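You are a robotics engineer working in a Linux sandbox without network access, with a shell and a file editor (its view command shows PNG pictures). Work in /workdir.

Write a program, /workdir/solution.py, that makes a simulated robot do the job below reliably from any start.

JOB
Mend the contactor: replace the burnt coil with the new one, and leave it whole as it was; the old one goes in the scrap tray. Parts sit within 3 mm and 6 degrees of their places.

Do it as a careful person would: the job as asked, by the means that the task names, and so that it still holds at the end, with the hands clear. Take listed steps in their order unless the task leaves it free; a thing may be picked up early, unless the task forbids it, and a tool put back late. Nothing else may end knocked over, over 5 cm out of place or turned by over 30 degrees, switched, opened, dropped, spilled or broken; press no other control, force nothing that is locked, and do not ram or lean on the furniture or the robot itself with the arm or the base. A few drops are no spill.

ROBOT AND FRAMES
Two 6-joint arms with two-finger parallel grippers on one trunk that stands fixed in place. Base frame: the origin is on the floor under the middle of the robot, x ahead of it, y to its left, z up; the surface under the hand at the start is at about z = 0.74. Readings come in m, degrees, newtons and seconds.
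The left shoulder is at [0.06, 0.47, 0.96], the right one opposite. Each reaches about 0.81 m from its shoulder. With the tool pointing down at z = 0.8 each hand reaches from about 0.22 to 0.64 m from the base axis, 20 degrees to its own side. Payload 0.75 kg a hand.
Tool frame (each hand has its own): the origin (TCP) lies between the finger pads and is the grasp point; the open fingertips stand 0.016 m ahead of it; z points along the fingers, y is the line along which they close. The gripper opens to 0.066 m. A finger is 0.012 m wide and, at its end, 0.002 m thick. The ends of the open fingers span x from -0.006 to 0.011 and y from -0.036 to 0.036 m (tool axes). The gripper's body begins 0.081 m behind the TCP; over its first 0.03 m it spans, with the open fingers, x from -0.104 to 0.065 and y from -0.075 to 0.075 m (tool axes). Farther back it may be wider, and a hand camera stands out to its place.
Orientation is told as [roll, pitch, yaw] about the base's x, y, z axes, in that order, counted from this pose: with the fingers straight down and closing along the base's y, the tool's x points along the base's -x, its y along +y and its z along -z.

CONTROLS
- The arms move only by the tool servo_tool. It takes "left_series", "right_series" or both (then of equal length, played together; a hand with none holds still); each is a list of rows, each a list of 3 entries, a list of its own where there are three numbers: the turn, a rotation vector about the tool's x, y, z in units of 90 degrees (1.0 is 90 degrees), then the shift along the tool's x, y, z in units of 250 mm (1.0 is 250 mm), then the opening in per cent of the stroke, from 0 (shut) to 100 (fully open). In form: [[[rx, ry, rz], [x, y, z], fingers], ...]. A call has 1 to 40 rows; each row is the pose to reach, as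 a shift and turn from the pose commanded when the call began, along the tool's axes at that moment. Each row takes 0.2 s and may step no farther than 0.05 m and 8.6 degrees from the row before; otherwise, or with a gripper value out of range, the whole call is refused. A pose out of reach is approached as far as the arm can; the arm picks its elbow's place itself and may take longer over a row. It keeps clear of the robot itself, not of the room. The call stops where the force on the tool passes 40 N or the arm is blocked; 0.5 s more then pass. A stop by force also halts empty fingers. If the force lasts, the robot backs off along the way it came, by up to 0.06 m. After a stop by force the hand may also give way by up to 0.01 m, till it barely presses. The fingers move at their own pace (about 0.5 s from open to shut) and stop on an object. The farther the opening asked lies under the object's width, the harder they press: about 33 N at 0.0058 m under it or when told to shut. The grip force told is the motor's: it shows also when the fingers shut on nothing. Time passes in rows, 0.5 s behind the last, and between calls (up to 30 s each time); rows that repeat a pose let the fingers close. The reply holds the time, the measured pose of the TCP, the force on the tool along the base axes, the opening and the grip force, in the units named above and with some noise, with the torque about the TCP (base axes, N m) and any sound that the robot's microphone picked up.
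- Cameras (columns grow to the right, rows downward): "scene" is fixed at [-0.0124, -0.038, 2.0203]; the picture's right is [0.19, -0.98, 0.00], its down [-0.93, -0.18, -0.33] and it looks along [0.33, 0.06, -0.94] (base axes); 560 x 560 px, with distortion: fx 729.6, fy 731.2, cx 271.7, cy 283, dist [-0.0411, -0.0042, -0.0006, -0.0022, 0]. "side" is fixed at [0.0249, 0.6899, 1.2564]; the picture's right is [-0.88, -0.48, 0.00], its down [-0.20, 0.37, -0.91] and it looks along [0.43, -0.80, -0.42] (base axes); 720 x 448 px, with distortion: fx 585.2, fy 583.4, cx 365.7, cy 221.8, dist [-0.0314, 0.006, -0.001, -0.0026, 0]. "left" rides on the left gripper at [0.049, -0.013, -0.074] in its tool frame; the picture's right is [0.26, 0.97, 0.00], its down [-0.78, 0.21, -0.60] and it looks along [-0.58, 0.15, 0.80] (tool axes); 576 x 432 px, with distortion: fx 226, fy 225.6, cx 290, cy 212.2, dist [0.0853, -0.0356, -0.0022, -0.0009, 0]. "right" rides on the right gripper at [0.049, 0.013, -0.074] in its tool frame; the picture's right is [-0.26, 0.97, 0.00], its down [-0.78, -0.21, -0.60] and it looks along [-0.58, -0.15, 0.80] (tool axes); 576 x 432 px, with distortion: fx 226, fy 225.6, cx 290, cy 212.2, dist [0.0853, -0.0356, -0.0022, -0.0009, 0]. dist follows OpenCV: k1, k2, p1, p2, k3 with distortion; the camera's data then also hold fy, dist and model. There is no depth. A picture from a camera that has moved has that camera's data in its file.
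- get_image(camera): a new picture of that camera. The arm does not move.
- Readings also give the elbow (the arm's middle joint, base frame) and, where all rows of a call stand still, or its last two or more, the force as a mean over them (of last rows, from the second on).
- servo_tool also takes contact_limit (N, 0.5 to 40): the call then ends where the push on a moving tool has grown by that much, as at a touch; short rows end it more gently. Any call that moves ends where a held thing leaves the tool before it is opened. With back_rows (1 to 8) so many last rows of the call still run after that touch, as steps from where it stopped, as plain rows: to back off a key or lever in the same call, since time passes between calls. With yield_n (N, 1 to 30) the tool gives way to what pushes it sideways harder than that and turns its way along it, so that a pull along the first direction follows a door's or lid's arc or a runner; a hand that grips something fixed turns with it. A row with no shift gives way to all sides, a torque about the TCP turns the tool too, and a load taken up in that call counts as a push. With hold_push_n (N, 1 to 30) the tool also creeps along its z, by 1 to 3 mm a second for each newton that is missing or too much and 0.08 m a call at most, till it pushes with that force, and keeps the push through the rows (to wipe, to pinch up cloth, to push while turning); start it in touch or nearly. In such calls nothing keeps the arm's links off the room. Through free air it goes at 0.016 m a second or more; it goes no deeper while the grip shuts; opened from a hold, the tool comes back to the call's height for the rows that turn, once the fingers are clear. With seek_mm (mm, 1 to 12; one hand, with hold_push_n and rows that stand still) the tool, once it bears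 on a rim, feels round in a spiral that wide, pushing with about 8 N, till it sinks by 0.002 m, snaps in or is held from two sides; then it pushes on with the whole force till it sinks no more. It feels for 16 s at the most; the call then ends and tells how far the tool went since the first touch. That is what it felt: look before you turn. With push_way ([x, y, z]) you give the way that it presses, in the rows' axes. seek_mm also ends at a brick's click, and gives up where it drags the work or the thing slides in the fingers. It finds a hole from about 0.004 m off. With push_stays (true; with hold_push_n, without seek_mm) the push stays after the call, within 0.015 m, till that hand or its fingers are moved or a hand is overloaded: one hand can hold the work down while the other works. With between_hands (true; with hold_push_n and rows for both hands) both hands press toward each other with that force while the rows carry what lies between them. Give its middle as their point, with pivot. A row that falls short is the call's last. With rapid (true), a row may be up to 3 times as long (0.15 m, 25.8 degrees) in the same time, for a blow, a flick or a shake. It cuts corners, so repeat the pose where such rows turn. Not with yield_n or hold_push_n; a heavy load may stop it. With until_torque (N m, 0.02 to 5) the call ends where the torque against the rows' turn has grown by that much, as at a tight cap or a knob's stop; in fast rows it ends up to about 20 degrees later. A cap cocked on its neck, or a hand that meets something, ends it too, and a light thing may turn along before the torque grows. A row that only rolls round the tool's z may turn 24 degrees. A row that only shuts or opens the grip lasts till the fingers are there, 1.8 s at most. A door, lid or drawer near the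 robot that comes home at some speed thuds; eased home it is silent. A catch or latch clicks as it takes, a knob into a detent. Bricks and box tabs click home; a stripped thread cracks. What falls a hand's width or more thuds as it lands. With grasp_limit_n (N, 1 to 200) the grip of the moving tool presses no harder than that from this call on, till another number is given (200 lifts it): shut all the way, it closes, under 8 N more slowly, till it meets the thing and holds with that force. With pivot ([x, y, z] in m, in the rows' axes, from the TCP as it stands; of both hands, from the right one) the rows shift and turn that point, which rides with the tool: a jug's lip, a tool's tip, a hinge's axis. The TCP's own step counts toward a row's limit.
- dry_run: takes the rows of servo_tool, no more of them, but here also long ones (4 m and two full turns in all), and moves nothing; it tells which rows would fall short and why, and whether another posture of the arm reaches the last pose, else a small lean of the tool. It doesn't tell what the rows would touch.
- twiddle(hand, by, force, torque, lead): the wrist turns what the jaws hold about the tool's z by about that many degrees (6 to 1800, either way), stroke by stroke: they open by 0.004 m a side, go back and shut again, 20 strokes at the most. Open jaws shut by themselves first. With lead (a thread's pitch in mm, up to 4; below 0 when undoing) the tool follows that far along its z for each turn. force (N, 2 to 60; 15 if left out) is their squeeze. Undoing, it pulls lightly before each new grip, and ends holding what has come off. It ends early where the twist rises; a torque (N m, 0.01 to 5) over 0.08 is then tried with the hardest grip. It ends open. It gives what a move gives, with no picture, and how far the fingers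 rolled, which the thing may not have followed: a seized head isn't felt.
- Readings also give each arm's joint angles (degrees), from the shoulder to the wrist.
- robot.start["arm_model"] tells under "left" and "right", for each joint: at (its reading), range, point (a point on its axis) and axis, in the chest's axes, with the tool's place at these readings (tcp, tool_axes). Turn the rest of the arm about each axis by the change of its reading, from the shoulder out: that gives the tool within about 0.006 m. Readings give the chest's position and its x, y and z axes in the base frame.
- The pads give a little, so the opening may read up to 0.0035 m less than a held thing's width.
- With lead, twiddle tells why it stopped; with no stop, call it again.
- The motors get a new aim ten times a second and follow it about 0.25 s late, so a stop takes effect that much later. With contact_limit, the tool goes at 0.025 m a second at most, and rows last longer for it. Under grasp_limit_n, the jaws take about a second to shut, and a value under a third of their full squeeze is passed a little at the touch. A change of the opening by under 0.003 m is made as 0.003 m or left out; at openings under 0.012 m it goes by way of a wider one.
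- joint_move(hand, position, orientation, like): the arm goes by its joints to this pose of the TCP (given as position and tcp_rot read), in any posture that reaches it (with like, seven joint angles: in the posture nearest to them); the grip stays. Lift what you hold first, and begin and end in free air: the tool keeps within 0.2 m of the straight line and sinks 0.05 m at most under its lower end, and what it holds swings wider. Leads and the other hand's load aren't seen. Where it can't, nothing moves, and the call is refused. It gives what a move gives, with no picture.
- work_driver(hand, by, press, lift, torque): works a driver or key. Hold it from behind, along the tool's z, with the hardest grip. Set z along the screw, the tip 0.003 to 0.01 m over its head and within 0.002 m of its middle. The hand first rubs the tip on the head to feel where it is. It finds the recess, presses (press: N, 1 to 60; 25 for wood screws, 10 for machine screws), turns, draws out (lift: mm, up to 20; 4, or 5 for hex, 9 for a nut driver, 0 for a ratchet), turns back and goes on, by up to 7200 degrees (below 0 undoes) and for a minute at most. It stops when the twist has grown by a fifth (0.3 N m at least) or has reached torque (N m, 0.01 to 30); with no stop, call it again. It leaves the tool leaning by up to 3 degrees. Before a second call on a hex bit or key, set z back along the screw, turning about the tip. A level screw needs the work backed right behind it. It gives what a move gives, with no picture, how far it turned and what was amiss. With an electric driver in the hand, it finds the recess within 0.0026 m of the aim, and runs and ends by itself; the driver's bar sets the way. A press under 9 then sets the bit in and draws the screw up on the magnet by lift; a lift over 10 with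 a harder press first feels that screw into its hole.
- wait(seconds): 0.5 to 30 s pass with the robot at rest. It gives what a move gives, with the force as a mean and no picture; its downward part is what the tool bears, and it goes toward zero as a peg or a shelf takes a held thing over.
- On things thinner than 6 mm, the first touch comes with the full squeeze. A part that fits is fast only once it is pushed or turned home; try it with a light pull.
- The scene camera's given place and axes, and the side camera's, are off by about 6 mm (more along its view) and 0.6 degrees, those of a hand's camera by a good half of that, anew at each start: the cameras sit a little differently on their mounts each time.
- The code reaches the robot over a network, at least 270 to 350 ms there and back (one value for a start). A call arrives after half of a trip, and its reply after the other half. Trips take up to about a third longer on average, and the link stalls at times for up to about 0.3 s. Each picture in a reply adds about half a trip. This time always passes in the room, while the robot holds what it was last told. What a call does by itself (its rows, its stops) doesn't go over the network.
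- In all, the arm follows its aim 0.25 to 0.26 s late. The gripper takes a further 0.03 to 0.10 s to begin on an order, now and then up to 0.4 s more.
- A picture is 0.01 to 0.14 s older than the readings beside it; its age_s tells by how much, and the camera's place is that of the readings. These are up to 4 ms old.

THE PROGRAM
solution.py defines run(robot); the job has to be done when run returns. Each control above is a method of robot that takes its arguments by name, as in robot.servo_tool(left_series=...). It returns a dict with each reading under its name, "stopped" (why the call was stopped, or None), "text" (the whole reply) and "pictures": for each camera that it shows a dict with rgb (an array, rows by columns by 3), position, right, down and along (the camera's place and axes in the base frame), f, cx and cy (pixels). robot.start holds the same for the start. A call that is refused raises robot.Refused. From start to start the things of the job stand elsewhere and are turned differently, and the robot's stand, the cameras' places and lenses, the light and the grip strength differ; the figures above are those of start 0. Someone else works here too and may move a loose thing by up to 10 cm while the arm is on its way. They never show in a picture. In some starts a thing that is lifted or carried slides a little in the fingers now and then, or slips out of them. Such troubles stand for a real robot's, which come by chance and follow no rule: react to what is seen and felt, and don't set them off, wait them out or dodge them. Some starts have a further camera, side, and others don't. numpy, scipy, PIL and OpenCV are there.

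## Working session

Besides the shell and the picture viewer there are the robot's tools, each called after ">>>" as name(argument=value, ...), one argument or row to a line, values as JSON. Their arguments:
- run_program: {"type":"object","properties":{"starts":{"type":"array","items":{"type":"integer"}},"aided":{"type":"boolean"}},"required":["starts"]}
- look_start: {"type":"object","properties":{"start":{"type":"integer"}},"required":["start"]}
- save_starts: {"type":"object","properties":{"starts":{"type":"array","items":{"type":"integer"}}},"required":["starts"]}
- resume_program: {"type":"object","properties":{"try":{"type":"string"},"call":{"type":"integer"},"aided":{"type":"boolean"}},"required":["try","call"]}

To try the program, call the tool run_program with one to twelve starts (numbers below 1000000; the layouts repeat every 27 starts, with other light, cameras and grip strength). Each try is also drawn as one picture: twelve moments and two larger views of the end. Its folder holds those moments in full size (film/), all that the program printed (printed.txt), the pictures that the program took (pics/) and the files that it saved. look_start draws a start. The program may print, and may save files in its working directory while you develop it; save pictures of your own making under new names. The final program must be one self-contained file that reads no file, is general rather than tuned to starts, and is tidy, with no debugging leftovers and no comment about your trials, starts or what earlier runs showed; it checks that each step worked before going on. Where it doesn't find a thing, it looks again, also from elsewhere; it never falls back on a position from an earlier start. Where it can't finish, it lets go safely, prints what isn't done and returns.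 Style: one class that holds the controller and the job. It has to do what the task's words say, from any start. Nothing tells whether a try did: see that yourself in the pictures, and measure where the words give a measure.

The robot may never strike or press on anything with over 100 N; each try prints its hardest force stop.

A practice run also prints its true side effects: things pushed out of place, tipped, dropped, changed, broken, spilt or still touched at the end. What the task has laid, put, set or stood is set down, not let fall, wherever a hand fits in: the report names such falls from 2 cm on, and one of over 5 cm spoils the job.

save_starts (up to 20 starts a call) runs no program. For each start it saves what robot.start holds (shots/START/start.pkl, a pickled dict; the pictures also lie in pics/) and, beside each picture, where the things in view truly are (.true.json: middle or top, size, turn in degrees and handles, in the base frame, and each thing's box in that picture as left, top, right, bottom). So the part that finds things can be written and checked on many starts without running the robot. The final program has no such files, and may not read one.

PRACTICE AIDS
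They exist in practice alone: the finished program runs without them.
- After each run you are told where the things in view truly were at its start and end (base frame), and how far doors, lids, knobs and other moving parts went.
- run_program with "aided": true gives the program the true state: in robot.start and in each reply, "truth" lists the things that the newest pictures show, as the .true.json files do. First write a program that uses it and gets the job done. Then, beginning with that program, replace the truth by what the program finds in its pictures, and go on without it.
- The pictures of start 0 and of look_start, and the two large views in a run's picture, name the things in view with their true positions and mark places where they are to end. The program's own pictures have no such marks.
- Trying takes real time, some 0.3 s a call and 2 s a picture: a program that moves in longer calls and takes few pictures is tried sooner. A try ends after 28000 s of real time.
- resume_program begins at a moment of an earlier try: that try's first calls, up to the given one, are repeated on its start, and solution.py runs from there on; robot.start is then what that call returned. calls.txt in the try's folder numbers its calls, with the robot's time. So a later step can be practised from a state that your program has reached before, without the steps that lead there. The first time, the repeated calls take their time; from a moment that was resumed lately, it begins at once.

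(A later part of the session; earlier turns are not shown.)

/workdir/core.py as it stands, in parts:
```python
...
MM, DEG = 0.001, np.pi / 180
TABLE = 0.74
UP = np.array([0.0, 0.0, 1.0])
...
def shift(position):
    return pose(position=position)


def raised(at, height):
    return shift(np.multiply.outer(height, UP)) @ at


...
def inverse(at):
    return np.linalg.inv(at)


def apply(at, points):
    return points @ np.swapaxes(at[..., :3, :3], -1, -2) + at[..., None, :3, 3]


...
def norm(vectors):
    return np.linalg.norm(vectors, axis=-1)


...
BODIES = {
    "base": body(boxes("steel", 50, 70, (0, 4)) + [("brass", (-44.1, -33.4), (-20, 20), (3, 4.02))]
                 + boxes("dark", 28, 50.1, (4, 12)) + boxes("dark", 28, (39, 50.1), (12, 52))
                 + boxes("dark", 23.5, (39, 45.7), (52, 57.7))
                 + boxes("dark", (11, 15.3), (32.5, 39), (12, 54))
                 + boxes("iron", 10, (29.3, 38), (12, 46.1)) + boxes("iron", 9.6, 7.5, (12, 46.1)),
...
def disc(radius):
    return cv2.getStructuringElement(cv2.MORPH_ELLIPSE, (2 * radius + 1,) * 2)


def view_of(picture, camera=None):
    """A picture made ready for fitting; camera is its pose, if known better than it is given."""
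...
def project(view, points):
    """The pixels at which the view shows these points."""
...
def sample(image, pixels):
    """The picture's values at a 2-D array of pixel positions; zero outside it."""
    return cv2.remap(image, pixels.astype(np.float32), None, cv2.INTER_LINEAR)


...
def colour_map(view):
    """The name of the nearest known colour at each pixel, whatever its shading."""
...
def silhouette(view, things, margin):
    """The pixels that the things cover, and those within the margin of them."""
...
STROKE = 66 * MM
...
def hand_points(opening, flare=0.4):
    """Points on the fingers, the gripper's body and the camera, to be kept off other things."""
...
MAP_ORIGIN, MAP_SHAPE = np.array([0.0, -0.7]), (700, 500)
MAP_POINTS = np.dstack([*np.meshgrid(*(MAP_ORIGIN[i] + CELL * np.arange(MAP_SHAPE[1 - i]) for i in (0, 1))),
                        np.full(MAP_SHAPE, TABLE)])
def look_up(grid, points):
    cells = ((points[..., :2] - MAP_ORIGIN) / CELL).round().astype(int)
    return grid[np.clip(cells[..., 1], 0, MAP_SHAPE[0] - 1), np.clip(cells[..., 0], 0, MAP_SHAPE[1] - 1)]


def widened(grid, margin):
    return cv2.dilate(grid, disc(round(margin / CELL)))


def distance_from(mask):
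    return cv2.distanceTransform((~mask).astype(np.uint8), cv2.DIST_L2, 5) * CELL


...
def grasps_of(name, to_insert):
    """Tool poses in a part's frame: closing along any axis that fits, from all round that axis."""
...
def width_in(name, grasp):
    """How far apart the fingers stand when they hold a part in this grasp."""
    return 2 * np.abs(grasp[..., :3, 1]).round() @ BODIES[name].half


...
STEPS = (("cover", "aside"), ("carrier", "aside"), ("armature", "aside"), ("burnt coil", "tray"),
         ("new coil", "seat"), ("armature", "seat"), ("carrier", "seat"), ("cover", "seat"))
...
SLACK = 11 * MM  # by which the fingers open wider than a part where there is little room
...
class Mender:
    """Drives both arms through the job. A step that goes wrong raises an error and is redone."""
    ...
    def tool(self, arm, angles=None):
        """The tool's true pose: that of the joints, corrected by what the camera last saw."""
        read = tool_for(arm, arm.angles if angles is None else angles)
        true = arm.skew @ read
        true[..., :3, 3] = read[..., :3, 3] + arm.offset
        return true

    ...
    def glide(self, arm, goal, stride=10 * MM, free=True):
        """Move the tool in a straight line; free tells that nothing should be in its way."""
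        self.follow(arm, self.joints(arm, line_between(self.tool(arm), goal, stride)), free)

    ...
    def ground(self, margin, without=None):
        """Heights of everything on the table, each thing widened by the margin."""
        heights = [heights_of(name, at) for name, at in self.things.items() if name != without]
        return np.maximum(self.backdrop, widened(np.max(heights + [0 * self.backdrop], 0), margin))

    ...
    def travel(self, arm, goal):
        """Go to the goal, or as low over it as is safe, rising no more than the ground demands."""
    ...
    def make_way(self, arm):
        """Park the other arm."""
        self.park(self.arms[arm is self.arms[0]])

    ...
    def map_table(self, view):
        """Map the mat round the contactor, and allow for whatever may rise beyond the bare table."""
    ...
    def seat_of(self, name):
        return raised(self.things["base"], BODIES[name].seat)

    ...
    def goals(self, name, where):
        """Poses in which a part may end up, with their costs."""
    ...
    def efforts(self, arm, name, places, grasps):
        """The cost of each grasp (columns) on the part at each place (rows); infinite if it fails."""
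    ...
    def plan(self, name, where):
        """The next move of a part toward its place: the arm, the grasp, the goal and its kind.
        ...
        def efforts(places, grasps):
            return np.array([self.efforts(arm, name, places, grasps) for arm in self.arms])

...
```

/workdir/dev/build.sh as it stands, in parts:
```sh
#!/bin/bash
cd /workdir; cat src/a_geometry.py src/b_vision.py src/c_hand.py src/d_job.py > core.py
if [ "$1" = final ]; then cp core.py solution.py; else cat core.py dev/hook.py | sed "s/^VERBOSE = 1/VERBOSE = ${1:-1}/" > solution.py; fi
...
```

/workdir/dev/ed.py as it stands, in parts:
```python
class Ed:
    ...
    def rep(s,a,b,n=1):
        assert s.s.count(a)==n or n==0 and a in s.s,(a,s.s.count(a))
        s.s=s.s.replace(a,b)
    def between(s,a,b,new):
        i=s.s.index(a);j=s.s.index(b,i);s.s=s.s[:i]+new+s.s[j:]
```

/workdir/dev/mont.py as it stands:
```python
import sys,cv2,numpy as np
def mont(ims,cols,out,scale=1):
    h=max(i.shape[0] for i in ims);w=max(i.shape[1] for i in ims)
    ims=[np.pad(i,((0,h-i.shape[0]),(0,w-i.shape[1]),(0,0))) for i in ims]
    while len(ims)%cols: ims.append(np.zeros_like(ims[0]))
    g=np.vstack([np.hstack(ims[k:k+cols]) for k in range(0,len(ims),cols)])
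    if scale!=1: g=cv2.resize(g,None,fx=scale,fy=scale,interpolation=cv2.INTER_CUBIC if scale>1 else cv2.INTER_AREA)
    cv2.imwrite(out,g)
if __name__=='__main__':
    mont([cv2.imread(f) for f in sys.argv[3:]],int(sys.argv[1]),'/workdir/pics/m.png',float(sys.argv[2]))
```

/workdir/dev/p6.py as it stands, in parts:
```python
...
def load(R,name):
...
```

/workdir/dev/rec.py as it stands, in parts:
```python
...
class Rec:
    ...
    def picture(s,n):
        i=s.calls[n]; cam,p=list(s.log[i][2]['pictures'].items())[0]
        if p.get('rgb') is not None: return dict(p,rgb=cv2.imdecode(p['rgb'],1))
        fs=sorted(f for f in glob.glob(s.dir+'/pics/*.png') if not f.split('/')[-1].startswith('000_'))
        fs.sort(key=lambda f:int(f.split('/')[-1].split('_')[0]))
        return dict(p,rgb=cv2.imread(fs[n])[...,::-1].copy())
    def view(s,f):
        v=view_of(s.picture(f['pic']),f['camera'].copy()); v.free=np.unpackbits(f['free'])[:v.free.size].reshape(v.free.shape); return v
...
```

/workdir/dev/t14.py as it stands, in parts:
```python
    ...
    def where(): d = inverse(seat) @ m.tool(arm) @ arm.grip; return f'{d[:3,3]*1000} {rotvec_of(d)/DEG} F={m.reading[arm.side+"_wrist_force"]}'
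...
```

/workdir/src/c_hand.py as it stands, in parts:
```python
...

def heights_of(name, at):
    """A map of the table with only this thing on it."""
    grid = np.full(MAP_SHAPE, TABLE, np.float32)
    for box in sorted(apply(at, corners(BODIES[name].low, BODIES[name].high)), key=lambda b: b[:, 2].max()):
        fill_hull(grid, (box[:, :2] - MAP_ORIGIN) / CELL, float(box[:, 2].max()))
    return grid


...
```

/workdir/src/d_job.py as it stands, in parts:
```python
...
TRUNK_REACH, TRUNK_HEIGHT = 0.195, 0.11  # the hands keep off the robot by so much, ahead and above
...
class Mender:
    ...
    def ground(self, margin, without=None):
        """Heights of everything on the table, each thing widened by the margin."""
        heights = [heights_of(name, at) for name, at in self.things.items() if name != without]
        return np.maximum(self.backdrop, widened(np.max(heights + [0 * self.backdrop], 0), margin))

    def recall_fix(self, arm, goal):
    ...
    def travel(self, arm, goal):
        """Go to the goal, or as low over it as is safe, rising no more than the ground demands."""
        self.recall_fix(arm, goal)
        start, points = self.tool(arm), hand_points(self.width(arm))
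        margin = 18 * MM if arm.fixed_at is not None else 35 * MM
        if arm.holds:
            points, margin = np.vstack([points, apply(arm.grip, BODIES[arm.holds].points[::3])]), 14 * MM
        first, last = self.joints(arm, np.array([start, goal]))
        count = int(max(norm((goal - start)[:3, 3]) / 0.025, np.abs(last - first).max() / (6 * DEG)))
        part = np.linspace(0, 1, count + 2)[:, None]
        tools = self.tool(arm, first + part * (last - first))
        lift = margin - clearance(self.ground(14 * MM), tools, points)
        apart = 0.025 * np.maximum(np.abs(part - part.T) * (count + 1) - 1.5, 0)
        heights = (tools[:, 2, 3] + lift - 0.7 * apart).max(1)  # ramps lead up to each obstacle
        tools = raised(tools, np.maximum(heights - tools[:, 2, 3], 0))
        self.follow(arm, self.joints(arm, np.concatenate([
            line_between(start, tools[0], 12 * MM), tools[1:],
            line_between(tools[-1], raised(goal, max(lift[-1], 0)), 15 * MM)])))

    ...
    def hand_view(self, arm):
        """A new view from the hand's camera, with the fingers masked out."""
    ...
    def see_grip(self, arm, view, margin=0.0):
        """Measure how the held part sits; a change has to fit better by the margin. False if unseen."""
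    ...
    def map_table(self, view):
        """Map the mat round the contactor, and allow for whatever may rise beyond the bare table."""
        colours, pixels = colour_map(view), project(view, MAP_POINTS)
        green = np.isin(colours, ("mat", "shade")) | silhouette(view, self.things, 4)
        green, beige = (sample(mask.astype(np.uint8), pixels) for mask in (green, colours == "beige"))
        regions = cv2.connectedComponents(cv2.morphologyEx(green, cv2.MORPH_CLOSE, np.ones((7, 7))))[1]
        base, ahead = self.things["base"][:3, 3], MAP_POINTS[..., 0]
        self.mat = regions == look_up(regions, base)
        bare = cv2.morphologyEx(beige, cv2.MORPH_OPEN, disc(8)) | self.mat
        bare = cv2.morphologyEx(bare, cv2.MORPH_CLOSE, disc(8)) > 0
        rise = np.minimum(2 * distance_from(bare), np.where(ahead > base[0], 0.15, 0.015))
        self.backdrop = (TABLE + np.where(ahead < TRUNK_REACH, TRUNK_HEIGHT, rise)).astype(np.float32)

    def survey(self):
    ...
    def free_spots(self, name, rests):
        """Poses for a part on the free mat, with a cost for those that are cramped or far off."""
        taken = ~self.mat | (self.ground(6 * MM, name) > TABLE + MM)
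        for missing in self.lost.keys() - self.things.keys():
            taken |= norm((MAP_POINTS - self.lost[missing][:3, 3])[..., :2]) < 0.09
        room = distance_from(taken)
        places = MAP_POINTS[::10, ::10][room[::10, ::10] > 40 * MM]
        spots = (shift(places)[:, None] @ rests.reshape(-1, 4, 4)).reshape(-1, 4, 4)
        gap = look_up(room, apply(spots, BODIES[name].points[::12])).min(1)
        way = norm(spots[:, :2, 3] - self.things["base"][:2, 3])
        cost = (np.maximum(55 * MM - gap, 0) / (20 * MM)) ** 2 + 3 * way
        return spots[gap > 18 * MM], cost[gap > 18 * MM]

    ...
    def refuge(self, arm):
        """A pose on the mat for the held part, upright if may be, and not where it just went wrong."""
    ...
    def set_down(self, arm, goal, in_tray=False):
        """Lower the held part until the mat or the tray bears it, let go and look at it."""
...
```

```bash
cd /workdir && cat > dev/lf.py <<'E'
import json,glob,collections
def leaflets():
    T=collections.defaultdict(set)
    for f in glob.glob('/workdir/shots/*/pics/*.true.json'):
        d=json.load(open(f)); L=d if isinstance(d,list) else d.get('things',d)
        for t in L:
            if t['name'] in('leaflet','wiring chart'): T[int(f.split('/')[3])%27,t['name']].add((*t['centre'],t['yaw'],*t['size']))
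    return T
if __name__=='__main__':
    T=leaflets()
    for k in sorted(T):
        if k[1]=='leaflet': print(k[0],len(T[k]),sorted(T[k])[:2])
    print([ (k[0],len(v),sorted(v)[0][:4]) for k,v in T.items() if k[1]!='leaflet'][:6], {x[4:] for k,v in T.items() for x in v})
E
python3 dev/lf.py
```

```text
0 2 [(0.699, 0.05, 0.873, -98.0, 0.42, 0.193, 0.265), (0.699, 0.051, 0.873, -98.0, 0.42, 0.193, 0.265)]
1 2 [(0.755, 0.154, 0.873, -71.0, 0.42, 0.193, 0.265), (0.755, 0.155, 0.873, -71.0, 0.42, 0.193, 0.265)]
2 1 [(0.636, 0.079, 0.873, -82.0, 0.42, 0.193, 0.265)]
3 2 [(0.572, -0.047, 0.873, -79.0, 0.42, 0.193, 0.265), (0.572, -0.046, 0.873, -79.0, 0.42, 0.193, 0.265)]
4 2 [(0.654, 0.084, 0.873, -92.0, 0.42, 0.193, 0.265), (0.654, 0.085, 0.873, -92.0, 0.42, 0.193, 0.265)]
5 1 [(0.695, 0.024, 0.873, -76.0, 0.42, 0.193, 0.265)]
6 1 [(0.63, -0.017, 0.873, -92.0, 0.42, 0.193, 0.265)]
7 1 [(0.676, 0.122, 0.873, -103.0, 0.42, 0.193, 0.265)]
8 1 [(0.717, 0.089, 0.873, -89.0, 0.42, 0.193, 0.265)]
9 1 [(0.643, 0.019, 0.873, -90.0, 0.42, 0.193, 0.265)]
11 1 [(0.775, 0.054, 0.873, -89.0, 0.42, 0.193, 0.265)]
12 1 [(0.632, 0.168, 0.873, -85.0, 0.42, 0.193, 0.265)]
13 1 [(0.783, 0.144, 0.873, -79.0, 0.42, 0.193, 0.265)]
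14 1 [(0.684, 0.131, 0.873, -95.0, 0.42, 0.193, 0.265)]
16 1 [(0.672, 0.016, 0.873, -89.0, 0.42, 0.193, 0.265)]
17 1 [(0.65, 0.141, 0.873, -80.0, 0.42, 0.193, 0.265)]
18 1 [(0.737, 0.201, 0.873, -87.0, 0.42, 0.193, 0.265)]
19 1 [(0.661, 0.042, 0.873, -95.0, 0.42, 0.193, 0.265)]
20 1 [(0.714, 0.009, 0.873, -98.0, 0.42, 0.193, 0.265)]
21 1 [(0.652, 0.026, 0.873, -93.0, 0.42, 0.193, 0.265)]
23 1 [(0.671, 0.192, 0.873, -92.0, 0.42, 0.193, 0.265)]
24 1 [(0.765, 0.143, 0.873, -85.0, 0.42, 0.193, 0.265)]
25 1 [(0.708, 0.123, 0.873, -99.0, 0.42, 0.193, 0.265)]
26 1 [(0.689, 0.028, 0.873, -90.0, 0.42, 0.193, 0.265)]
[(3, 1, (0.649, -0.52, 0.873, -90.0)), (19, 1, (0.649, -0.47, 0.873, -90.0))] {(0.42, 0.193, 0.265)}
```

```bash
cd /workdir && cat > dev/c6.py <<'E'
# cache survey maps' inputs: bare mask, base estimate, truth
exec(open('/workdir/dev/rec.py').read())
import zlib,os,re
from lf import leaflets
T=leaflets(); B={}
for f in glob.glob('/workdir/shots/*/pics/*.true.json'):
    d=json.load(open(f)); L=d if isinstance(d,list) else d.get('things',d)
    for t in L:
        if t['name']=='arc cover': B[int(f.split('/')[3])%27]=t['centre']
out={}
for d in sorted(glob.glob('runs/02[0238]_start*')+glob.glob('runs/030_start*')):
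    n=int(d.split('start')[1]); R=Rec(os.path.basename(d)); k=min(R.states)
    th=pickle.loads(zlib.decompress(R.states[k][2]))['rest']['things']; v=view_of(R.picture(0))
    colours, pixels = colour_map(v), project(v, MAP_POINTS)
    green = np.isin(colours, ("mat", "shade")) | silhouette(v, th, 4)
    green, beige = (sample(mask.astype(np.uint8), pixels) for mask in (green, colours == "beige"))
    regions = cv2.connectedComponents(cv2.morphologyEx(green, cv2.MORPH_CLOSE, np.ones((7, 7))))[1]
    mat = regions == look_up(regions, th['base'][:3,3])
    bare = cv2.morphologyEx(cv2.morphologyEx(beige, cv2.MORPH_OPEN, disc(8)) | mat, cv2.MORPH_CLOSE, disc(8)) > 0
    lf=sorted(T.get((n%27,'leaflet'),[None]))[0]
    out[n]=dict(bare=np.packbits(bare),base=th['base'][:3,3],true=B[n%27],leaf=lf)
pickle.dump(out,open('dev/maps.pkl','wb')); print(len(out))
E
python3 dev/c6.py
cat > dev/c7.py <<'E'
exec(open('/workdir/dev/rec.py').read())
M=pickle.load(open('dev/maps.pkl','rb')); ahead=MAP_POINTS[...,0]
def truth(m):
    x,y,_,yaw=m['leaf'][:4]; c=np.array([x,y])+m['base'][:2]-m['true'][:2]; a=yaw*DEG
    u=(MAP_POINTS[...,:2]-c)@[np.cos(a),np.sin(a)]; w=(MAP_POINTS[...,:2]-c)@[-np.sin(a),np.cos(a)]
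    return np.where((abs(u)<.21)&(abs(w)<.0965),(w+.0965)*.265/.193,0)
def old(bare,base): return np.minimum(2*distance_from(bare),np.where(ahead>base[0],.15,.015))
def new(bare,base,slope=1.6,grow=12):
    front=np.maximum.accumulate(bare*np.maximum(ahead,base[0]),1)
    depth=(ahead-front)*(front>0)
    depth=cv2.dilate(cv2.erode(depth,np.ones((31,1))),np.ones((31+2*grow,1)))
    return np.minimum(np.clip(slope*depth,.015,.3),12*distance_from(bare))
if __name__=='__main__':
  ims=[]
  for name,f in (('old',old),('new',new),('new25',lambda a,b:new(a,b,1.6,25))):
    P=[]
    for n,m in M.items():
        bare=np.unpackbits(m['bare'])[:350000].reshape(MAP_SHAPE)>0
        r=f(bare,m['base']).astype(np.float32)
        if name=='new' and n in (84,82,83,88,89,93,91,76):
            t=truth(m) if m['leaf'] else 0*r; ims.append(cv2.merge([np.uint8(bare*70),np.uint8(np.clip(r*850,0,255)),np.uint8(np.clip(t*850,0,255))])[40:660,90:420].transpose(1,0,2)[::-1,::-1])
        if not m['leaf']: continue
        t=truth(m)*(ahead<.68)
        poke=next((k for k in range(0,80,2) if (t-widened(r,k*MM)).max()<.003),99); P.append((poke,n))
    P.sort(); print(name,'poke mm: median',P[len(P)//2][0],P[-12:])
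  cv2.imwrite('pics/m.png',cv2.resize(np.vstack([np.hstack(ims[i:i+2]) for i in range(0,8,2)]),None,fx=.7,fy=.7,interpolation=cv2.INTER_AREA))
E
python3 dev/c7.py
```

```text
57
old poke mm: median 99 [(99, 73), (99, 75), (99, 77), (99, 81), (99, 83), (99, 84), (99, 85), (99, 86), (99, 87), (99, 88), (99, 90), (99, 93)]
new poke mm: median 8 [(12, 55), (12, 59), (12, 66), (12, 81), (12, 88), (14, 30), (14, 75), (16, 44), (16, 61), (16, 77), (18, 71), (18, 82)]
new25 poke mm: median 8 [(12, 55), (12, 59), (12, 66), (12, 81), (12, 88), (14, 30), (14, 75), (16, 44), (16, 61), (16, 77), (18, 71), (18, 82)]
```

View /workdir/pics/m.png

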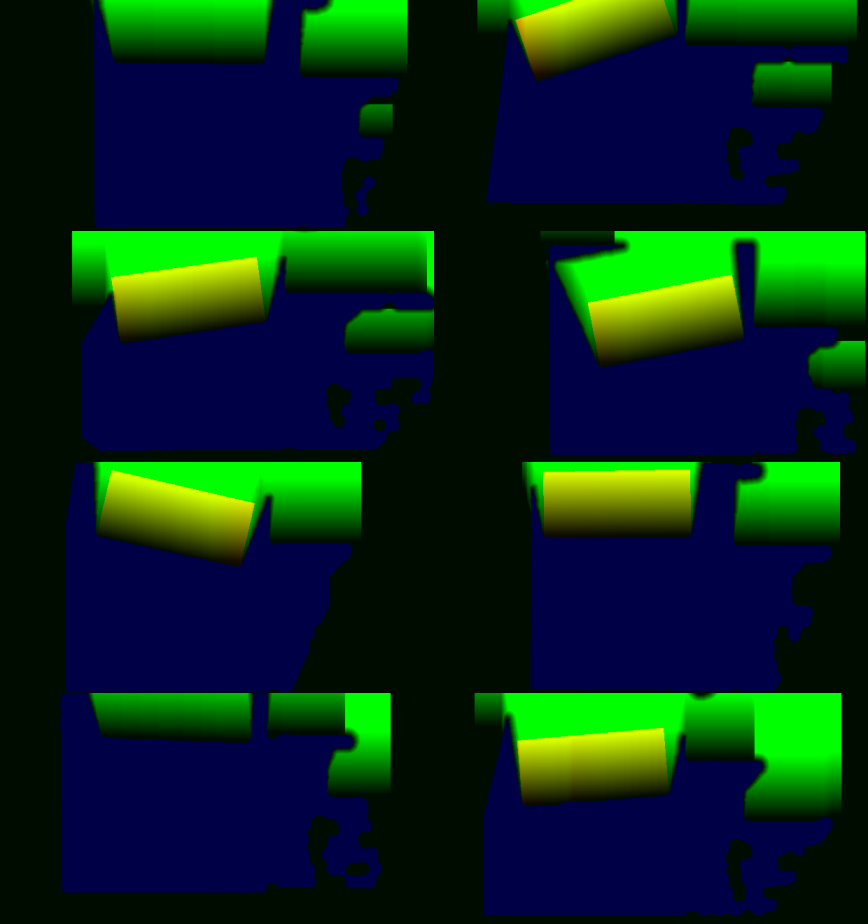

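```bash
cd /workdir && python3 - <<'E'
exec(open('/workdir/dev/ed.py').read())
with Ed('src/c_hand.py') as e:
    e.rep('''def heights_of(name, at):''','''def hidden_heights(bare, nearest):
    """How high things may stand where the table isn't seen: wide ones rise behind their front edge."""
    ahead = MAP_POINTS[..., 0]
    front = np.maximum.accumulate(bare * np.maximum(ahead, nearest), 1)
    depth = cv2.dilate(cv2.erode((ahead - front) * (front > 0), np.ones((31, 1))), np.ones((55, 1)))
    return np.clip(1.6 * depth, np.minimum(2 * distance_from(bare), 15 * MM), 0.3)


def heights_of(name, at):''')
with Ed('src/d_job.py') as e:
    e.rep('''        base, ahead = self.things["base"][:3, 3], MAP_POINTS[..., 0]
''','''        base = self.things["base"][:3, 3]
''')
    e.rep('''        bare = cv2.morphologyEx(bare, cv2.MORPH_CLOSE, disc(8)) > 0
        rise = np.minimum(2 * distance_from(bare), np.where(ahead > base[0], 0.15, 0.015))
        self.backdrop = (TABLE + np.where(ahead < TRUNK_REACH, TRUNK_HEIGHT, rise)).astype(np.float32)
''','''        rise = hidden_heights(cv2.morphologyEx(bare, cv2.MORPH_CLOSE, disc(8)) > 0, base[0])
        rise[MAP_POINTS[..., 0] < TRUNK_REACH] = TRUNK_HEIGHT
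        self.backdrop = (TABLE + rise).astype(np.float32)
''')
    e.rep('''        return np.maximum(self.backdrop, widened(np.max(heights + [0 * self.backdrop], 0), margin))
''','''        return widened(np.max(heights + [self.backdrop], 0), margin)
''')
    e.rep('''        heights = (tools[:, 2, 3] + lift - 0.7 * apart).max(1)  # ramps lead up to each obstacle
        tools = raised(tools, np.maximum(heights - tools[:, 2, 3], 0))
''','''        dip = min(count, 6) * 2.5 * MM  # in fast moves the joints trail unevenly
        heights = (tools[:, 2, 3] + lift + dip - 0.7 * apart).max(1)  # ramps lead up to each obstacle
        heights = np.minimum(np.maximum.accumulate(heights), np.maximum.accumulate(heights[::-1])[::-1])
        tools = raised(tools, np.maximum(heights - tools[:, 2, 3], 0))
''')
    e.rep('''            if arm.holds:
                self.set_down(arm, self.refuge(arm))
''','''            if arm.holds:
                with suppress(RuntimeError):
                    self.see_grip(arm, self.hand_view(arm))
                self.set_down(arm, self.refuge(arm))
''')
with Ed('dev/c7.py') as e:
    e.rep("(('old',old),('new',new),('new25',lambda a,b:new(a,b,1.6,25)))","(('new',lambda a,b:hidden_heights(a,b[0])),)")
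E
dev/build.sh 2; python3 dev/c7.py; cat dev/p6.py; cat dev/p1.py
```

```text
1436 core.py
new poke mm: median 4 [(8, 84), (10, 44), (10, 57), (10, 71), (10, 86), (12, 40), (12, 47), (12, 55), (12, 59), (12, 88), (14, 61), (18, 82)]
# Monte Carlo: can a fallen part be brought to its seat?
exec(open('/workdir/dev/rec.py').read())
import zlib,os
def load(R,name):
    ks=[k for k,v in R.states.items() if v[:2]==('advance',name)]
    for k in ks:
        d=pickle.loads(zlib.decompress(R.states[k][2]))
        if d['args'][1]=='seat': break
    m=Mender.__new__(Mender);vars(m).update(d['rest']);m.arms=[SimpleNamespace(**x) for x in d['arms']]
    d0=pickle.loads(zlib.decompress(R.states[min(R.states)][2])); th=m.things; m.things=d0['rest']['things']
    m.map_table(view_of(R.picture(0))); m.things=th
    return m
FACES={'armature':(0,3,4,5),'carrier':(0,5,0,5,3,4),'new coil':(0,1,2,3,4,5),'cover':(0,5,0,5,3)}
def trial(m,name,at):
    m.things[name]=at; out=[]
    for k in range(6):
        try: arm,g,goal,where=m.plan(name,'seat')
        except RuntimeError: return False,out
        c=m.efforts(arm,name,m.things[name][None],g[None])[0,0]
        out.append(f'{arm.side[0]}{c:.0f}'); m.things[name]=goal
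        if where=='seat': return True,out
    return False,out
if __name__=='__main__':
  for d in sys.argv[1:]:
    R=Rec(os.path.basename(d)); rng=np.random.default_rng(int(d.split('start')[1]))
    for name,n in (('armature',5),('carrier',2),('new coil',2),('cover',1)):
        m=load(R,name); m.things.pop(name,None); g=m.ground(0); b=m.things['base'][:3,3]
        for _ in range(n):
            while True:
                face=rng.choice(FACES[name]); p=b+np.append(rng.normal(size=2)*[.08,.11]+[0,.04],0)
                at=shift(p)@turn('z',rng.uniform(0,7))@rests_of(name)[face,0]; pts=apply(at,BODIES[name].points)
                if (look_up(g,pts)<TABLE+.5*MM).all(): break
            t0=time.time(); ok,out=trial(m,name,at); m.lost.clear()
            print(d[5:],name,face,(p[:2]*1000).round(),((p-b)[:2]*1000).round(),f'{min(norm(p[:2]-a.shoulder[:2]) for a in m.arms):.2f}','ok' if ok else 'FAIL',*out,f't={time.time()-t0:.0f}',at[:3].ravel().round(4).tolist() if not ok else '',flush=True)
import sys,pickle,json,glob,time
exec(open('/workdir/core.py').read())
np.set_printoptions(suppress=True,precision=2,linewidth=200)
class R: pass
for s in eval(sys.argv[1]):
    st=pickle.load(open(f'/workdir/shots/{s}/start.pkl','rb'));th={}
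    for f in glob.glob(f'/workdir/shots/{s}/pics/*.true.json'):
        for t in json.load(open(f))['things']:
            if 'centre' in t: th[t['name']]=t
    r=R();r.start=st;m=Mender(r)
    P=lambda t:shift([*t['centre'][:2],TABLE])@turn('z',(t['yaw']+90)*DEG)
    m.things={'base':P(th['arc cover']),'tray':P(th['scrap tray']),'new coil':P(th['new coil'])}
    m.things.update({p:m.seat_of(p) for p,_ in STEPS[:4]});b=m.things['base'][:3,3]
    X,Y=MAP_POINTS[...,0],MAP_POINTS[...,1]
    if 'leaflet' in th: L=inverse(P(th['leaflet']));far=apply(L,MAP_POINTS)[...,0]<-.075
    else: far=X<b[0]+.13
    m.mat=(X>b[0]-.2)&(np.abs(Y-b[1])<.3)&far
    m.backdrop=(TABLE+np.where(X<TRUNK_REACH,TRUNK_HEIGHT,np.minimum(2*distance_from(m.mat),np.where(X>b[0],.15,.015)))).astype(np.float32)
    out=f'{s:2d}';t0=time.time()
    for name,where in STEPS:
        for k in range(3):
            try: arm,g,goal,final=m.plan(name,where);final=final==where
            except RuntimeError as e: out+=' FAIL';break
            d=lambda t:f'{np.arcsin(t[2,0])/-DEG:.0f}/{norm(t[:3,3]-arm.lengths[2]*t[:3,2]-arm.shoulder)*1000:.0f}'
            a,c=m.things[name]@g,goal@g
            out+=f' |{name[:3]} {arm.side[0]} {d(a)}>{norm(c[:3,3]-arm.lengths[2]*c[:3,2]-arm.shoulder)*1000:.0f}'+(f'{(goal[:2,3]-b[:2])*1000}'.replace('.','').replace('  ',' ') if where=='aside' or not final else '')
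            m.things[name]=goal
            if final: break
    print(out,round(time.time()-t0,1))
```

```bash
cd /workdir && cat > dev/p7.py <<'E'
# ideal-robot rehearsal of all travels on recorded maps, with random shoves of loose parts; clearance to the true leaflet
exec(open('/workdir/dev/rec.py').read().replace("/workdir/core.py",__import__('os').environ.get('CORE','/workdir/core.py')))
import zlib,os
MAPS=pickle.load(open('dev/maps.pkl','rb'))
def truth(m):
    if not m['leaf']: return np.full(MAP_SHAPE,TABLE,np.float32)
    x,y,_,yaw=m['leaf'][:4]; c=np.array([x,y])+m['base'][:2]-m['true'][:2]; a=yaw*DEG
    u=(MAP_POINTS[...,:2]-c)@[np.cos(a),np.sin(a)]; w=(MAP_POINTS[...,:2]-c)@[-np.sin(a),np.cos(a)]
    return (TABLE+np.where((abs(u)<.21)&(abs(w)<.0965),(w+.0965)*.265/.193,0)).astype(np.float32)
class M(Mender):
    def width(s,arm): return arm.opening
    def follow(s,arm,path,free=True):
        T=s.tool(arm,np.array(path)); arm.angles=path[-1]; arm.parked=False
        span=norm(T[:,:3,3]-arm.offset-arm.lengths[2]*T[:,:3,2]-arm.shoulder)
        P=apply(T,hand_points(arm.opening)).reshape(-1,3); P=P[P[:,2]>TABLE+.004]
        gap=next((k for k in sorted(s.L) if (P[:,2]<look_up(s.L[k],P)).any()),40)
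        s.worst=[max(s.worst[0],span.max()),min(s.worst[1],gap),max(s.worst[2],T[:,2,3].max()-TABLE if arm.holds else 0)]
for d in sys.argv[1:]:
    n=int(d.split('start')[1]); R=Rec(os.path.basename(d)); s=pickle.loads(zlib.decompress(R.states[min(R.states)][2]))
    m=M.__new__(M);vars(m).update(s['rest']);m.arms=[SimpleNamespace(**x) for x in s['arms']]; m.map_table(view_of(R.picture(0)))
    t=truth(MAPS[n]); m.L={k:widened(t,k*MM) for k in (0,6,12,20,30)}; rng=np.random.default_rng(n); out=''
    for a in m.arms: a.fixed_at=a.angles
    for name,where in STEPS:
        m.worst=[0,99,0]; c=0
        if where=='seat':
            old=m.things.pop(name); g=np.maximum(np.max([heights_of(k,a) for k,a in m.things.items()],0),m.L[6])
            for _ in range(99):
                at=shift([*rng.uniform(-.07,.07,2),0])@old; pts=apply(at,BODIES[name].points)
                if (look_up(g,pts)<TABLE+.5*MM).all() and look_up(m.mat,pts).all(): old=at; break
            m.things[name]=old
        for k in range(4):
            try: arm,g,goal,fin=m.plan(name,where)
            except RuntimeError: out+=f' {name} NOPLAN {m.lost[name][:2,3]*1000}'; m.things[name]=m.seat_of(name); m.lost.clear(); break
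            c=max(c,m.efforts(arm,name,m.things[name][None],g[None])[0,0])
            m.make_way(arm); at=m.things[name]; arm.opening=STROKE
            m.travel(arm,raised(at@g@shift(-30*MM*UP),30*MM)); arm.opening=width_in(name,g)+SLACK; m.glide(arm,at@g)
            arm.holds,arm.grip=name,inverse(g); m.things.pop(name)
            m.travel(arm,goal@g); m.glide(arm,goal@g); arm.holds=None; m.things[name]=goal; m.glide(arm,raised(goal@g,.038))
            if fin==where: break
        w=m.worst
        if w[0]>.575 or w[1]<20 or w[2]>.16 or c>15: out+=f' | {name}>{where} span {w[0]:.3f} gap {w[1]} top {w[2]:.3f} cost {c:.0f} n{k+1}'
    print(n,n%27,out,flush=True)
E
export OMP_NUM_THREADS=1 OPENBLAS_NUM_THREADS=1; L=($(ls -d runs/02[0238]_start* runs/030_start*)); (python3 dev/p7.py ${L[@]:0:30} > /tmp/a.txt 2>&1 &  python3 dev/p7.py ${L[@]:30} > /tmp/b.txt 2>&1; wait); cat /tmp/a.txt /tmp/b.txt | awk 'NF>2' | sort -n -k2; cat /tmp/a.txt /tmp/b.txt | wc -l
```

```text
56 2  | cover>seat span 0.571 gap 40 top 0.171 cost 35 n1
30 3  carrier NOPLAN [347.86  -4.07] armature NOPLAN [347.86  -4.07] armature NOPLAN [415.53 -49.53]
57 3  armature NOPLAN [348.67  -6.83]
84 3  armature NOPLAN [357.61  -2.83]
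58 4  armature NOPLAN [408.41 249.68]
93 12  | carrier>seat span 0.474 gap 6 top 0.115 cost 1 n1
74 20  | cover>seat span 0.589 gap 40 top 0.171 cost 35 n1
60
```

```bash
cd /workdir && cat > /tmp/q.py <<'E'
exec(open('/workdir/dev/rec.py').read())
import zlib
ims=[]
for run in ('*_start30','022_start57','022_start58','030_start93'):
    run=sorted(glob.glob('runs/'+run))[-1][5:]
    R=Rec(run); s=pickle.loads(zlib.decompress(R.states[min(R.states)][2]))
    m=Mender.__new__(Mender);vars(m).update(s['rest']);m.arms=[SimpleNamespace(**x) for x in s['arms']]; m.map_table(view_of(R.picture(0)))
    g=m.ground(0)-TABLE; im=cv2.applyColorMap(np.uint8(np.clip(np.sqrt(g/.3)*255,0,255)),cv2.COLORMAP_TURBO); im[m.mat&(g<.0005)]=(60,120,60)
    ims.append(im[170:620,90:380].transpose(1,0,2)[::-1,::-1])
    for name in ('cover','carrier','armature'):
        G=grasps_of(name,False); c=[m.efforts(a,name,m.things[name][None],G).min() for a in m.arms]
        sp,co=m.goals(name,'aside'); print(run,name,c,len(sp),[ (m.efforts(a,name,sp,G[::6])+co[:,None]).min() for a in m.arms])
        try: m.things[name]=m.plan(name,'aside')[2]; print(m.things[name][:2,3])
        except RuntimeError: print('noplan')
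cv2.imwrite('pics/m.png',np.vstack([np.hstack(ims[:2]),np.hstack(ims[2:])]))
E
python3 /tmp/q.py
```

```text
020_start30 cover [np.float64(0.4128532738079374), np.float64(0.28714166830796906)] 28 [np.float64(0.6757817773255588), np.float64(10.215222679671925)]
[0.34 0.18]
020_start30 carrier [np.float64(0.4126793276332204), np.float64(0.27527983160886127)] 24 [np.float64(inf), np.float64(inf)]
noplan
020_start30 armature [np.float64(0.4128235537070296), np.float64(0.26227418600592345)] 18 [np.float64(inf), np.float64(inf)]
noplan
022_start57 cover [np.float64(0.4163321375568731), np.float64(0.25792267798006036)] 28 [np.float64(0.6822289882578974), np.float64(10.027030154762846)]
[0.34 0.18]
022_start57 carrier [np.float64(0.4146244776688993), np.float64(0.24927668219772303)] 25 [np.float64(inf), np.float64(5.204608450113398)]
[ 0.46 -0.24]
022_start57 armature [np.float64(0.41318265460262055), np.float64(0.24001503550764228)] 24 [np.float64(inf), np.float64(inf)]
noplan
022_start58 cover [np.float64(0.2782561718068257), np.float64(7.427330061155337)] 94 [np.float64(0.5534768821776229), np.float64(1.644765481926076)]
[0.3  0.18]
022_start58 carrier [np.float64(0.2722006845818413), np.float64(7.494174723589583)] 81 [np.float64(0.6166970924125954), np.float64(1.1673809444676562)]
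[0.44 0.26]
022_start58 armature [np.float64(0.2659600020934423), np.float64(8.076694300226414)] 39 [np.float64(1.9745916179900582), np.float64(1.1674937300907158)]
[0.36 0.3 ]
030_start93 cover [np.float64(0.08733072348762684), np.float64(inf)] 71 [np.float64(0.7014914449645957), np.float64(6.4438224325325235)]
[0.3  0.32]
030_start93 carrier [np.float64(0.08733072348762684), np.float64(inf)] 58 [np.float64(0.6718121194050661), np.float64(5.878726148385853)]
[0.42 0.36]
030_start93 armature [np.float64(0.08733072348762684), np.float64(inf)] 25 [np.float64(5.553893430943528), np.float64(5.856602437084275)]
[0.42 0.04]
```

View /workdir/pics/m.png

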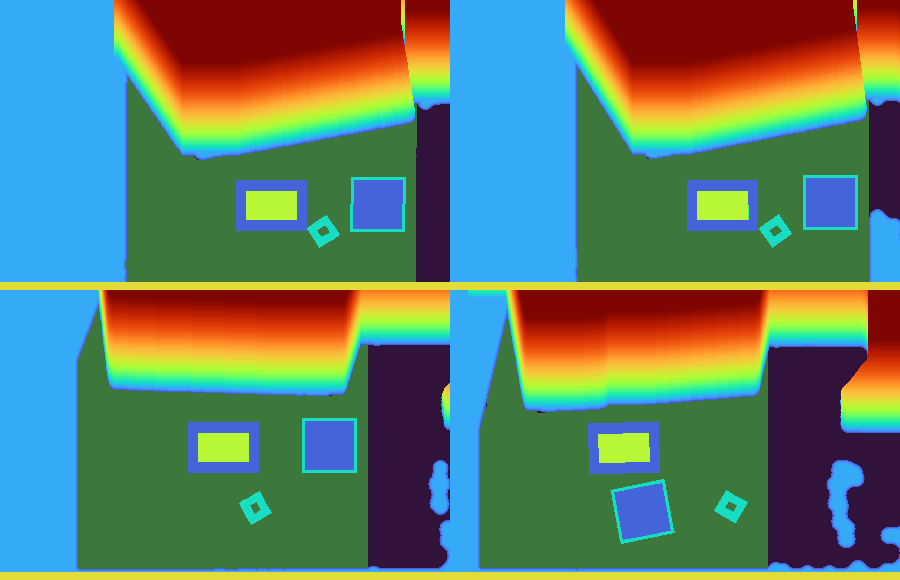

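```bash
cd /workdir && python3 - <<'E'
exec(open('/workdir/dev/rec.py').read())
import os
M=pickle.load(open('dev/maps.pkl','rb'))
for d in sorted(glob.glob('runs/02[0238]_start*')+glob.glob('runs/030_start*')):
    n=int(d.split('start')[1]); M[n]['eye']=np.array(Rec(os.path.basename(d)).start['pictures']['scene']['position'])
pickle.dump(M,open('dev/maps.pkl','wb')); E=np.array([m['eye'] for m in M.values()]); print(E.min(0),E.max(0))
E
cat > dev/c8.py <<'E'
exec(open('/workdir/dev/c7.py').read().split("if __name__")[0])
def carve(bare,base,eye,slope=1.5,grow=25,k=.8,pad=8):
    front=np.maximum.accumulate(bare*np.maximum(ahead,base[0]),1)
    depth=cv2.dilate(cv2.erode((ahead-front)*(front>0),np.ones((31,1))),np.ones((31+2*grow,1)))
    rise=np.minimum(slope*depth,.3)
    rays=MAP_POINTS+k*rise[...,None]*UP-eye
    rise*=~look_up(bare,eye+rays*(TABLE-eye[2])/rays[...,2:])
    return np.maximum(cv2.dilate(rise,np.ones((2*pad+1,1))),np.minimum(2*distance_from(bare),.015))
for name,f in [('flat',lambda a,b,e:hidden_heights(a,b[0]))]+[(str(p),lambda a,b,e,p=p:carve(a,b,e,*p)) for p in ((1.5,25,.8,0),(1.5,25,.9,0),(1.5,25,.9,5),(1.5,15,.9,5),(1.6,20,.8,5),(1.5,35,.8,5))]:
    P=[];O=[];F=[]
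    for n,m in M.items():
        if not m['leaf']: continue
        bare=np.unpackbits(m['bare'])[:350000].reshape(MAP_SHAPE)>0
        r=f(bare,m['base'],m['eye']).astype(np.float32); t0=truth(m).astype(np.float32); t=t0*(ahead<.66)
        P.append((next((k for k in range(0,80,2) if (t-widened(r,k*MM)).max()<.004),99),n))
        dist=distance_from(t0>0); near=(dist<.12)&(ahead<.62)&(MAP_POINTS[...,1]>m['base'][1]-.2)&(MAP_POINTS[...,1]<m['base'][1]+.27)
        O.append(round((dist*near*(r>.04)).max()*1000)); F.append(round((dist*bare*near*(r>.002)).max()*1000))
    P.sort(); print(name,'poke',P[len(P)//2][0],P[-5:],'over',np.percentile(O,[50,90,100]),'on bare',np.percentile(F,[50,90,100]))
E
python3 dev/c8.py
```

```text
[-0.13 -0.31  1.51] [0.43 0.92 2.05]
flat poke 4 [(12, 47), (12, 55), (12, 61), (12, 88), (18, 82)] over [21.5 38.8 90. ] on bare [ 28.   57.6 116. ]
(1.5, 25, 0.8, 0) poke 6 [(12, 55), (12, 59), (12, 88), (14, 61), (18, 82)] over [ 3. 43. 97.] on bare [  2.   52.4 102. ]
(1.5, 25, 0.9, 0) poke 6 [(12, 59), (12, 88), (14, 61), (14, 84), (18, 82)] over [ 2.  44.8 97. ] on bare [  2.   54.2 102. ]
(1.5, 25, 0.9, 5) poke 4 [(12, 59), (12, 84), (12, 88), (14, 61), (18, 82)] over [12.  54.8 99. ] on bare [ 12.   62.2 108. ]
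(1.5, 15, 0.9, 5) poke 4 [(12, 59), (12, 88), (14, 61), (14, 84), (18, 82)] over [12.  36.6 94. ] on bare [ 12.5  34.9 108. ]
(1.6, 20, 0.8, 5) poke 4 [(12, 47), (12, 55), (12, 61), (12, 88), (18, 82)] over [12.  48.5 96. ] on bare [ 12.5  48.4 108. ]
(1.5, 35, 0.8, 5) poke 4 [(12, 55), (12, 59), (12, 88), (14, 61), (18, 82)] over [ 12.   81.4 103. ] on bare [ 12.5  84.2 108. ]
```

```bash
cd /workdir && python3 - <<'E'
exec(open('/workdir/dev/ed.py').read())
with Ed('src/c_hand.py') as e:
    e.between("def hidden_heights(","def heights_of(",'''def hidden_heights(bare, eye, nearest):
    """How high things may stand where the eye sees no bare table.

    A wide thing may rise steeply behind its front edge, but not where the table shows past it.
    """
    ahead = MAP_POINTS[..., 0]
    front = np.maximum.accumulate(bare * np.maximum(ahead, nearest), 1)
    depth = cv2.dilate(cv2.erode((ahead - front) * (front > 0), np.ones((31, 1))), np.ones((71, 1)))
    rise = np.minimum(1.5 * depth, 0.3)
    rays = MAP_POINTS + 0.85 * rise[..., None] * UP - eye
    rise[look_up(bare, eye + rays * (TABLE - eye[2]) / rays[..., 2:])] = 0
    return np.maximum(rise, np.minimum(2 * distance_from(bare), 15 * MM))


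''')
with Ed('src/d_job.py') as e:
    e.rep('''        rise = hidden_heights(cv2.morphologyEx(bare, cv2.MORPH_CLOSE, disc(8)) > 0, base[0])
''','''        bare = cv2.morphologyEx(bare, cv2.MORPH_CLOSE, disc(8)) > 0
        rise = hidden_heights(bare, view.camera[:3, 3], base[0])
''')
    e.rep("places = MAP_POINTS[::10, ::10][room[::10, ::10] > 40 * MM]","places = MAP_POINTS[::10, ::10][room[::10, ::10] > 30 * MM]")
E
dev/build.sh 2; export OMP_NUM_THREADS=1 OPENBLAS_NUM_THREADS=1; python3 /tmp/q.py | grep -A1 start[35][07]; L=($(ls -d runs/02[0238]_start* runs/030_start*)); (python3 dev/p7.py ${L[@]:0:30} > /tmp/a.txt 2>&1 &  python3 dev/p7.py ${L[@]:30} > /tmp/b.txt 2>&1; wait); cat /tmp/a.txt /tmp/b.txt | awk 'NF>2' | sort -n -k2; cat /tmp/a.txt /tmp/b.txt | wc -l
```

```text
1443 core.py
020_start30 cover [np.float64(0.4128532738079374), np.float64(0.28714166830796906)] 28 [np.float64(0.6757817773255588), np.float64(10.215222679671925)]
[0.34 0.18]
020_start30 carrier [np.float64(0.4126793276332204), np.float64(0.27527983160886127)] 26 [np.float64(3.6237689377597486), np.float64(inf)]
[0.42 0.22]
020_start30 armature [np.float64(0.4128235537070296), np.float64(0.26227418600592345)] 40 [np.float64(inf), np.float64(5.086485714943097)]
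[ 0.44 -0.22]
022_start57 cover [np.float64(0.4163321375568731), np.float64(0.25792267798006036)] 28 [np.float64(0.6822289882578974), np.float64(10.027030154762846)]
[0.34 0.18]
022_start57 carrier [np.float64(0.4146244776688993), np.float64(0.24927668219772303)] 30 [np.float64(3.6284965624229892), np.float64(5.000459680734736)]
[0.42 0.22]
022_start57 armature [np.float64(0.41318265460262055), np.float64(0.24001503550764228)] 36 [np.float64(inf), np.float64(4.929916153131587)]
[ 0.46 -0.24]
56 2  | cover>seat span 0.571 gap 40 top 0.171 cost 35 n1
57 3  carrier NOPLAN [390.72 197.19]
58 4  armature NOPLAN [408.41 249.68]
44 17  | armature>aside span 0.490 gap 12 top 0.111 cost 0 n1
74 20  | cover>seat span 0.589 gap 40 top 0.171 cost 35 n1
60
```

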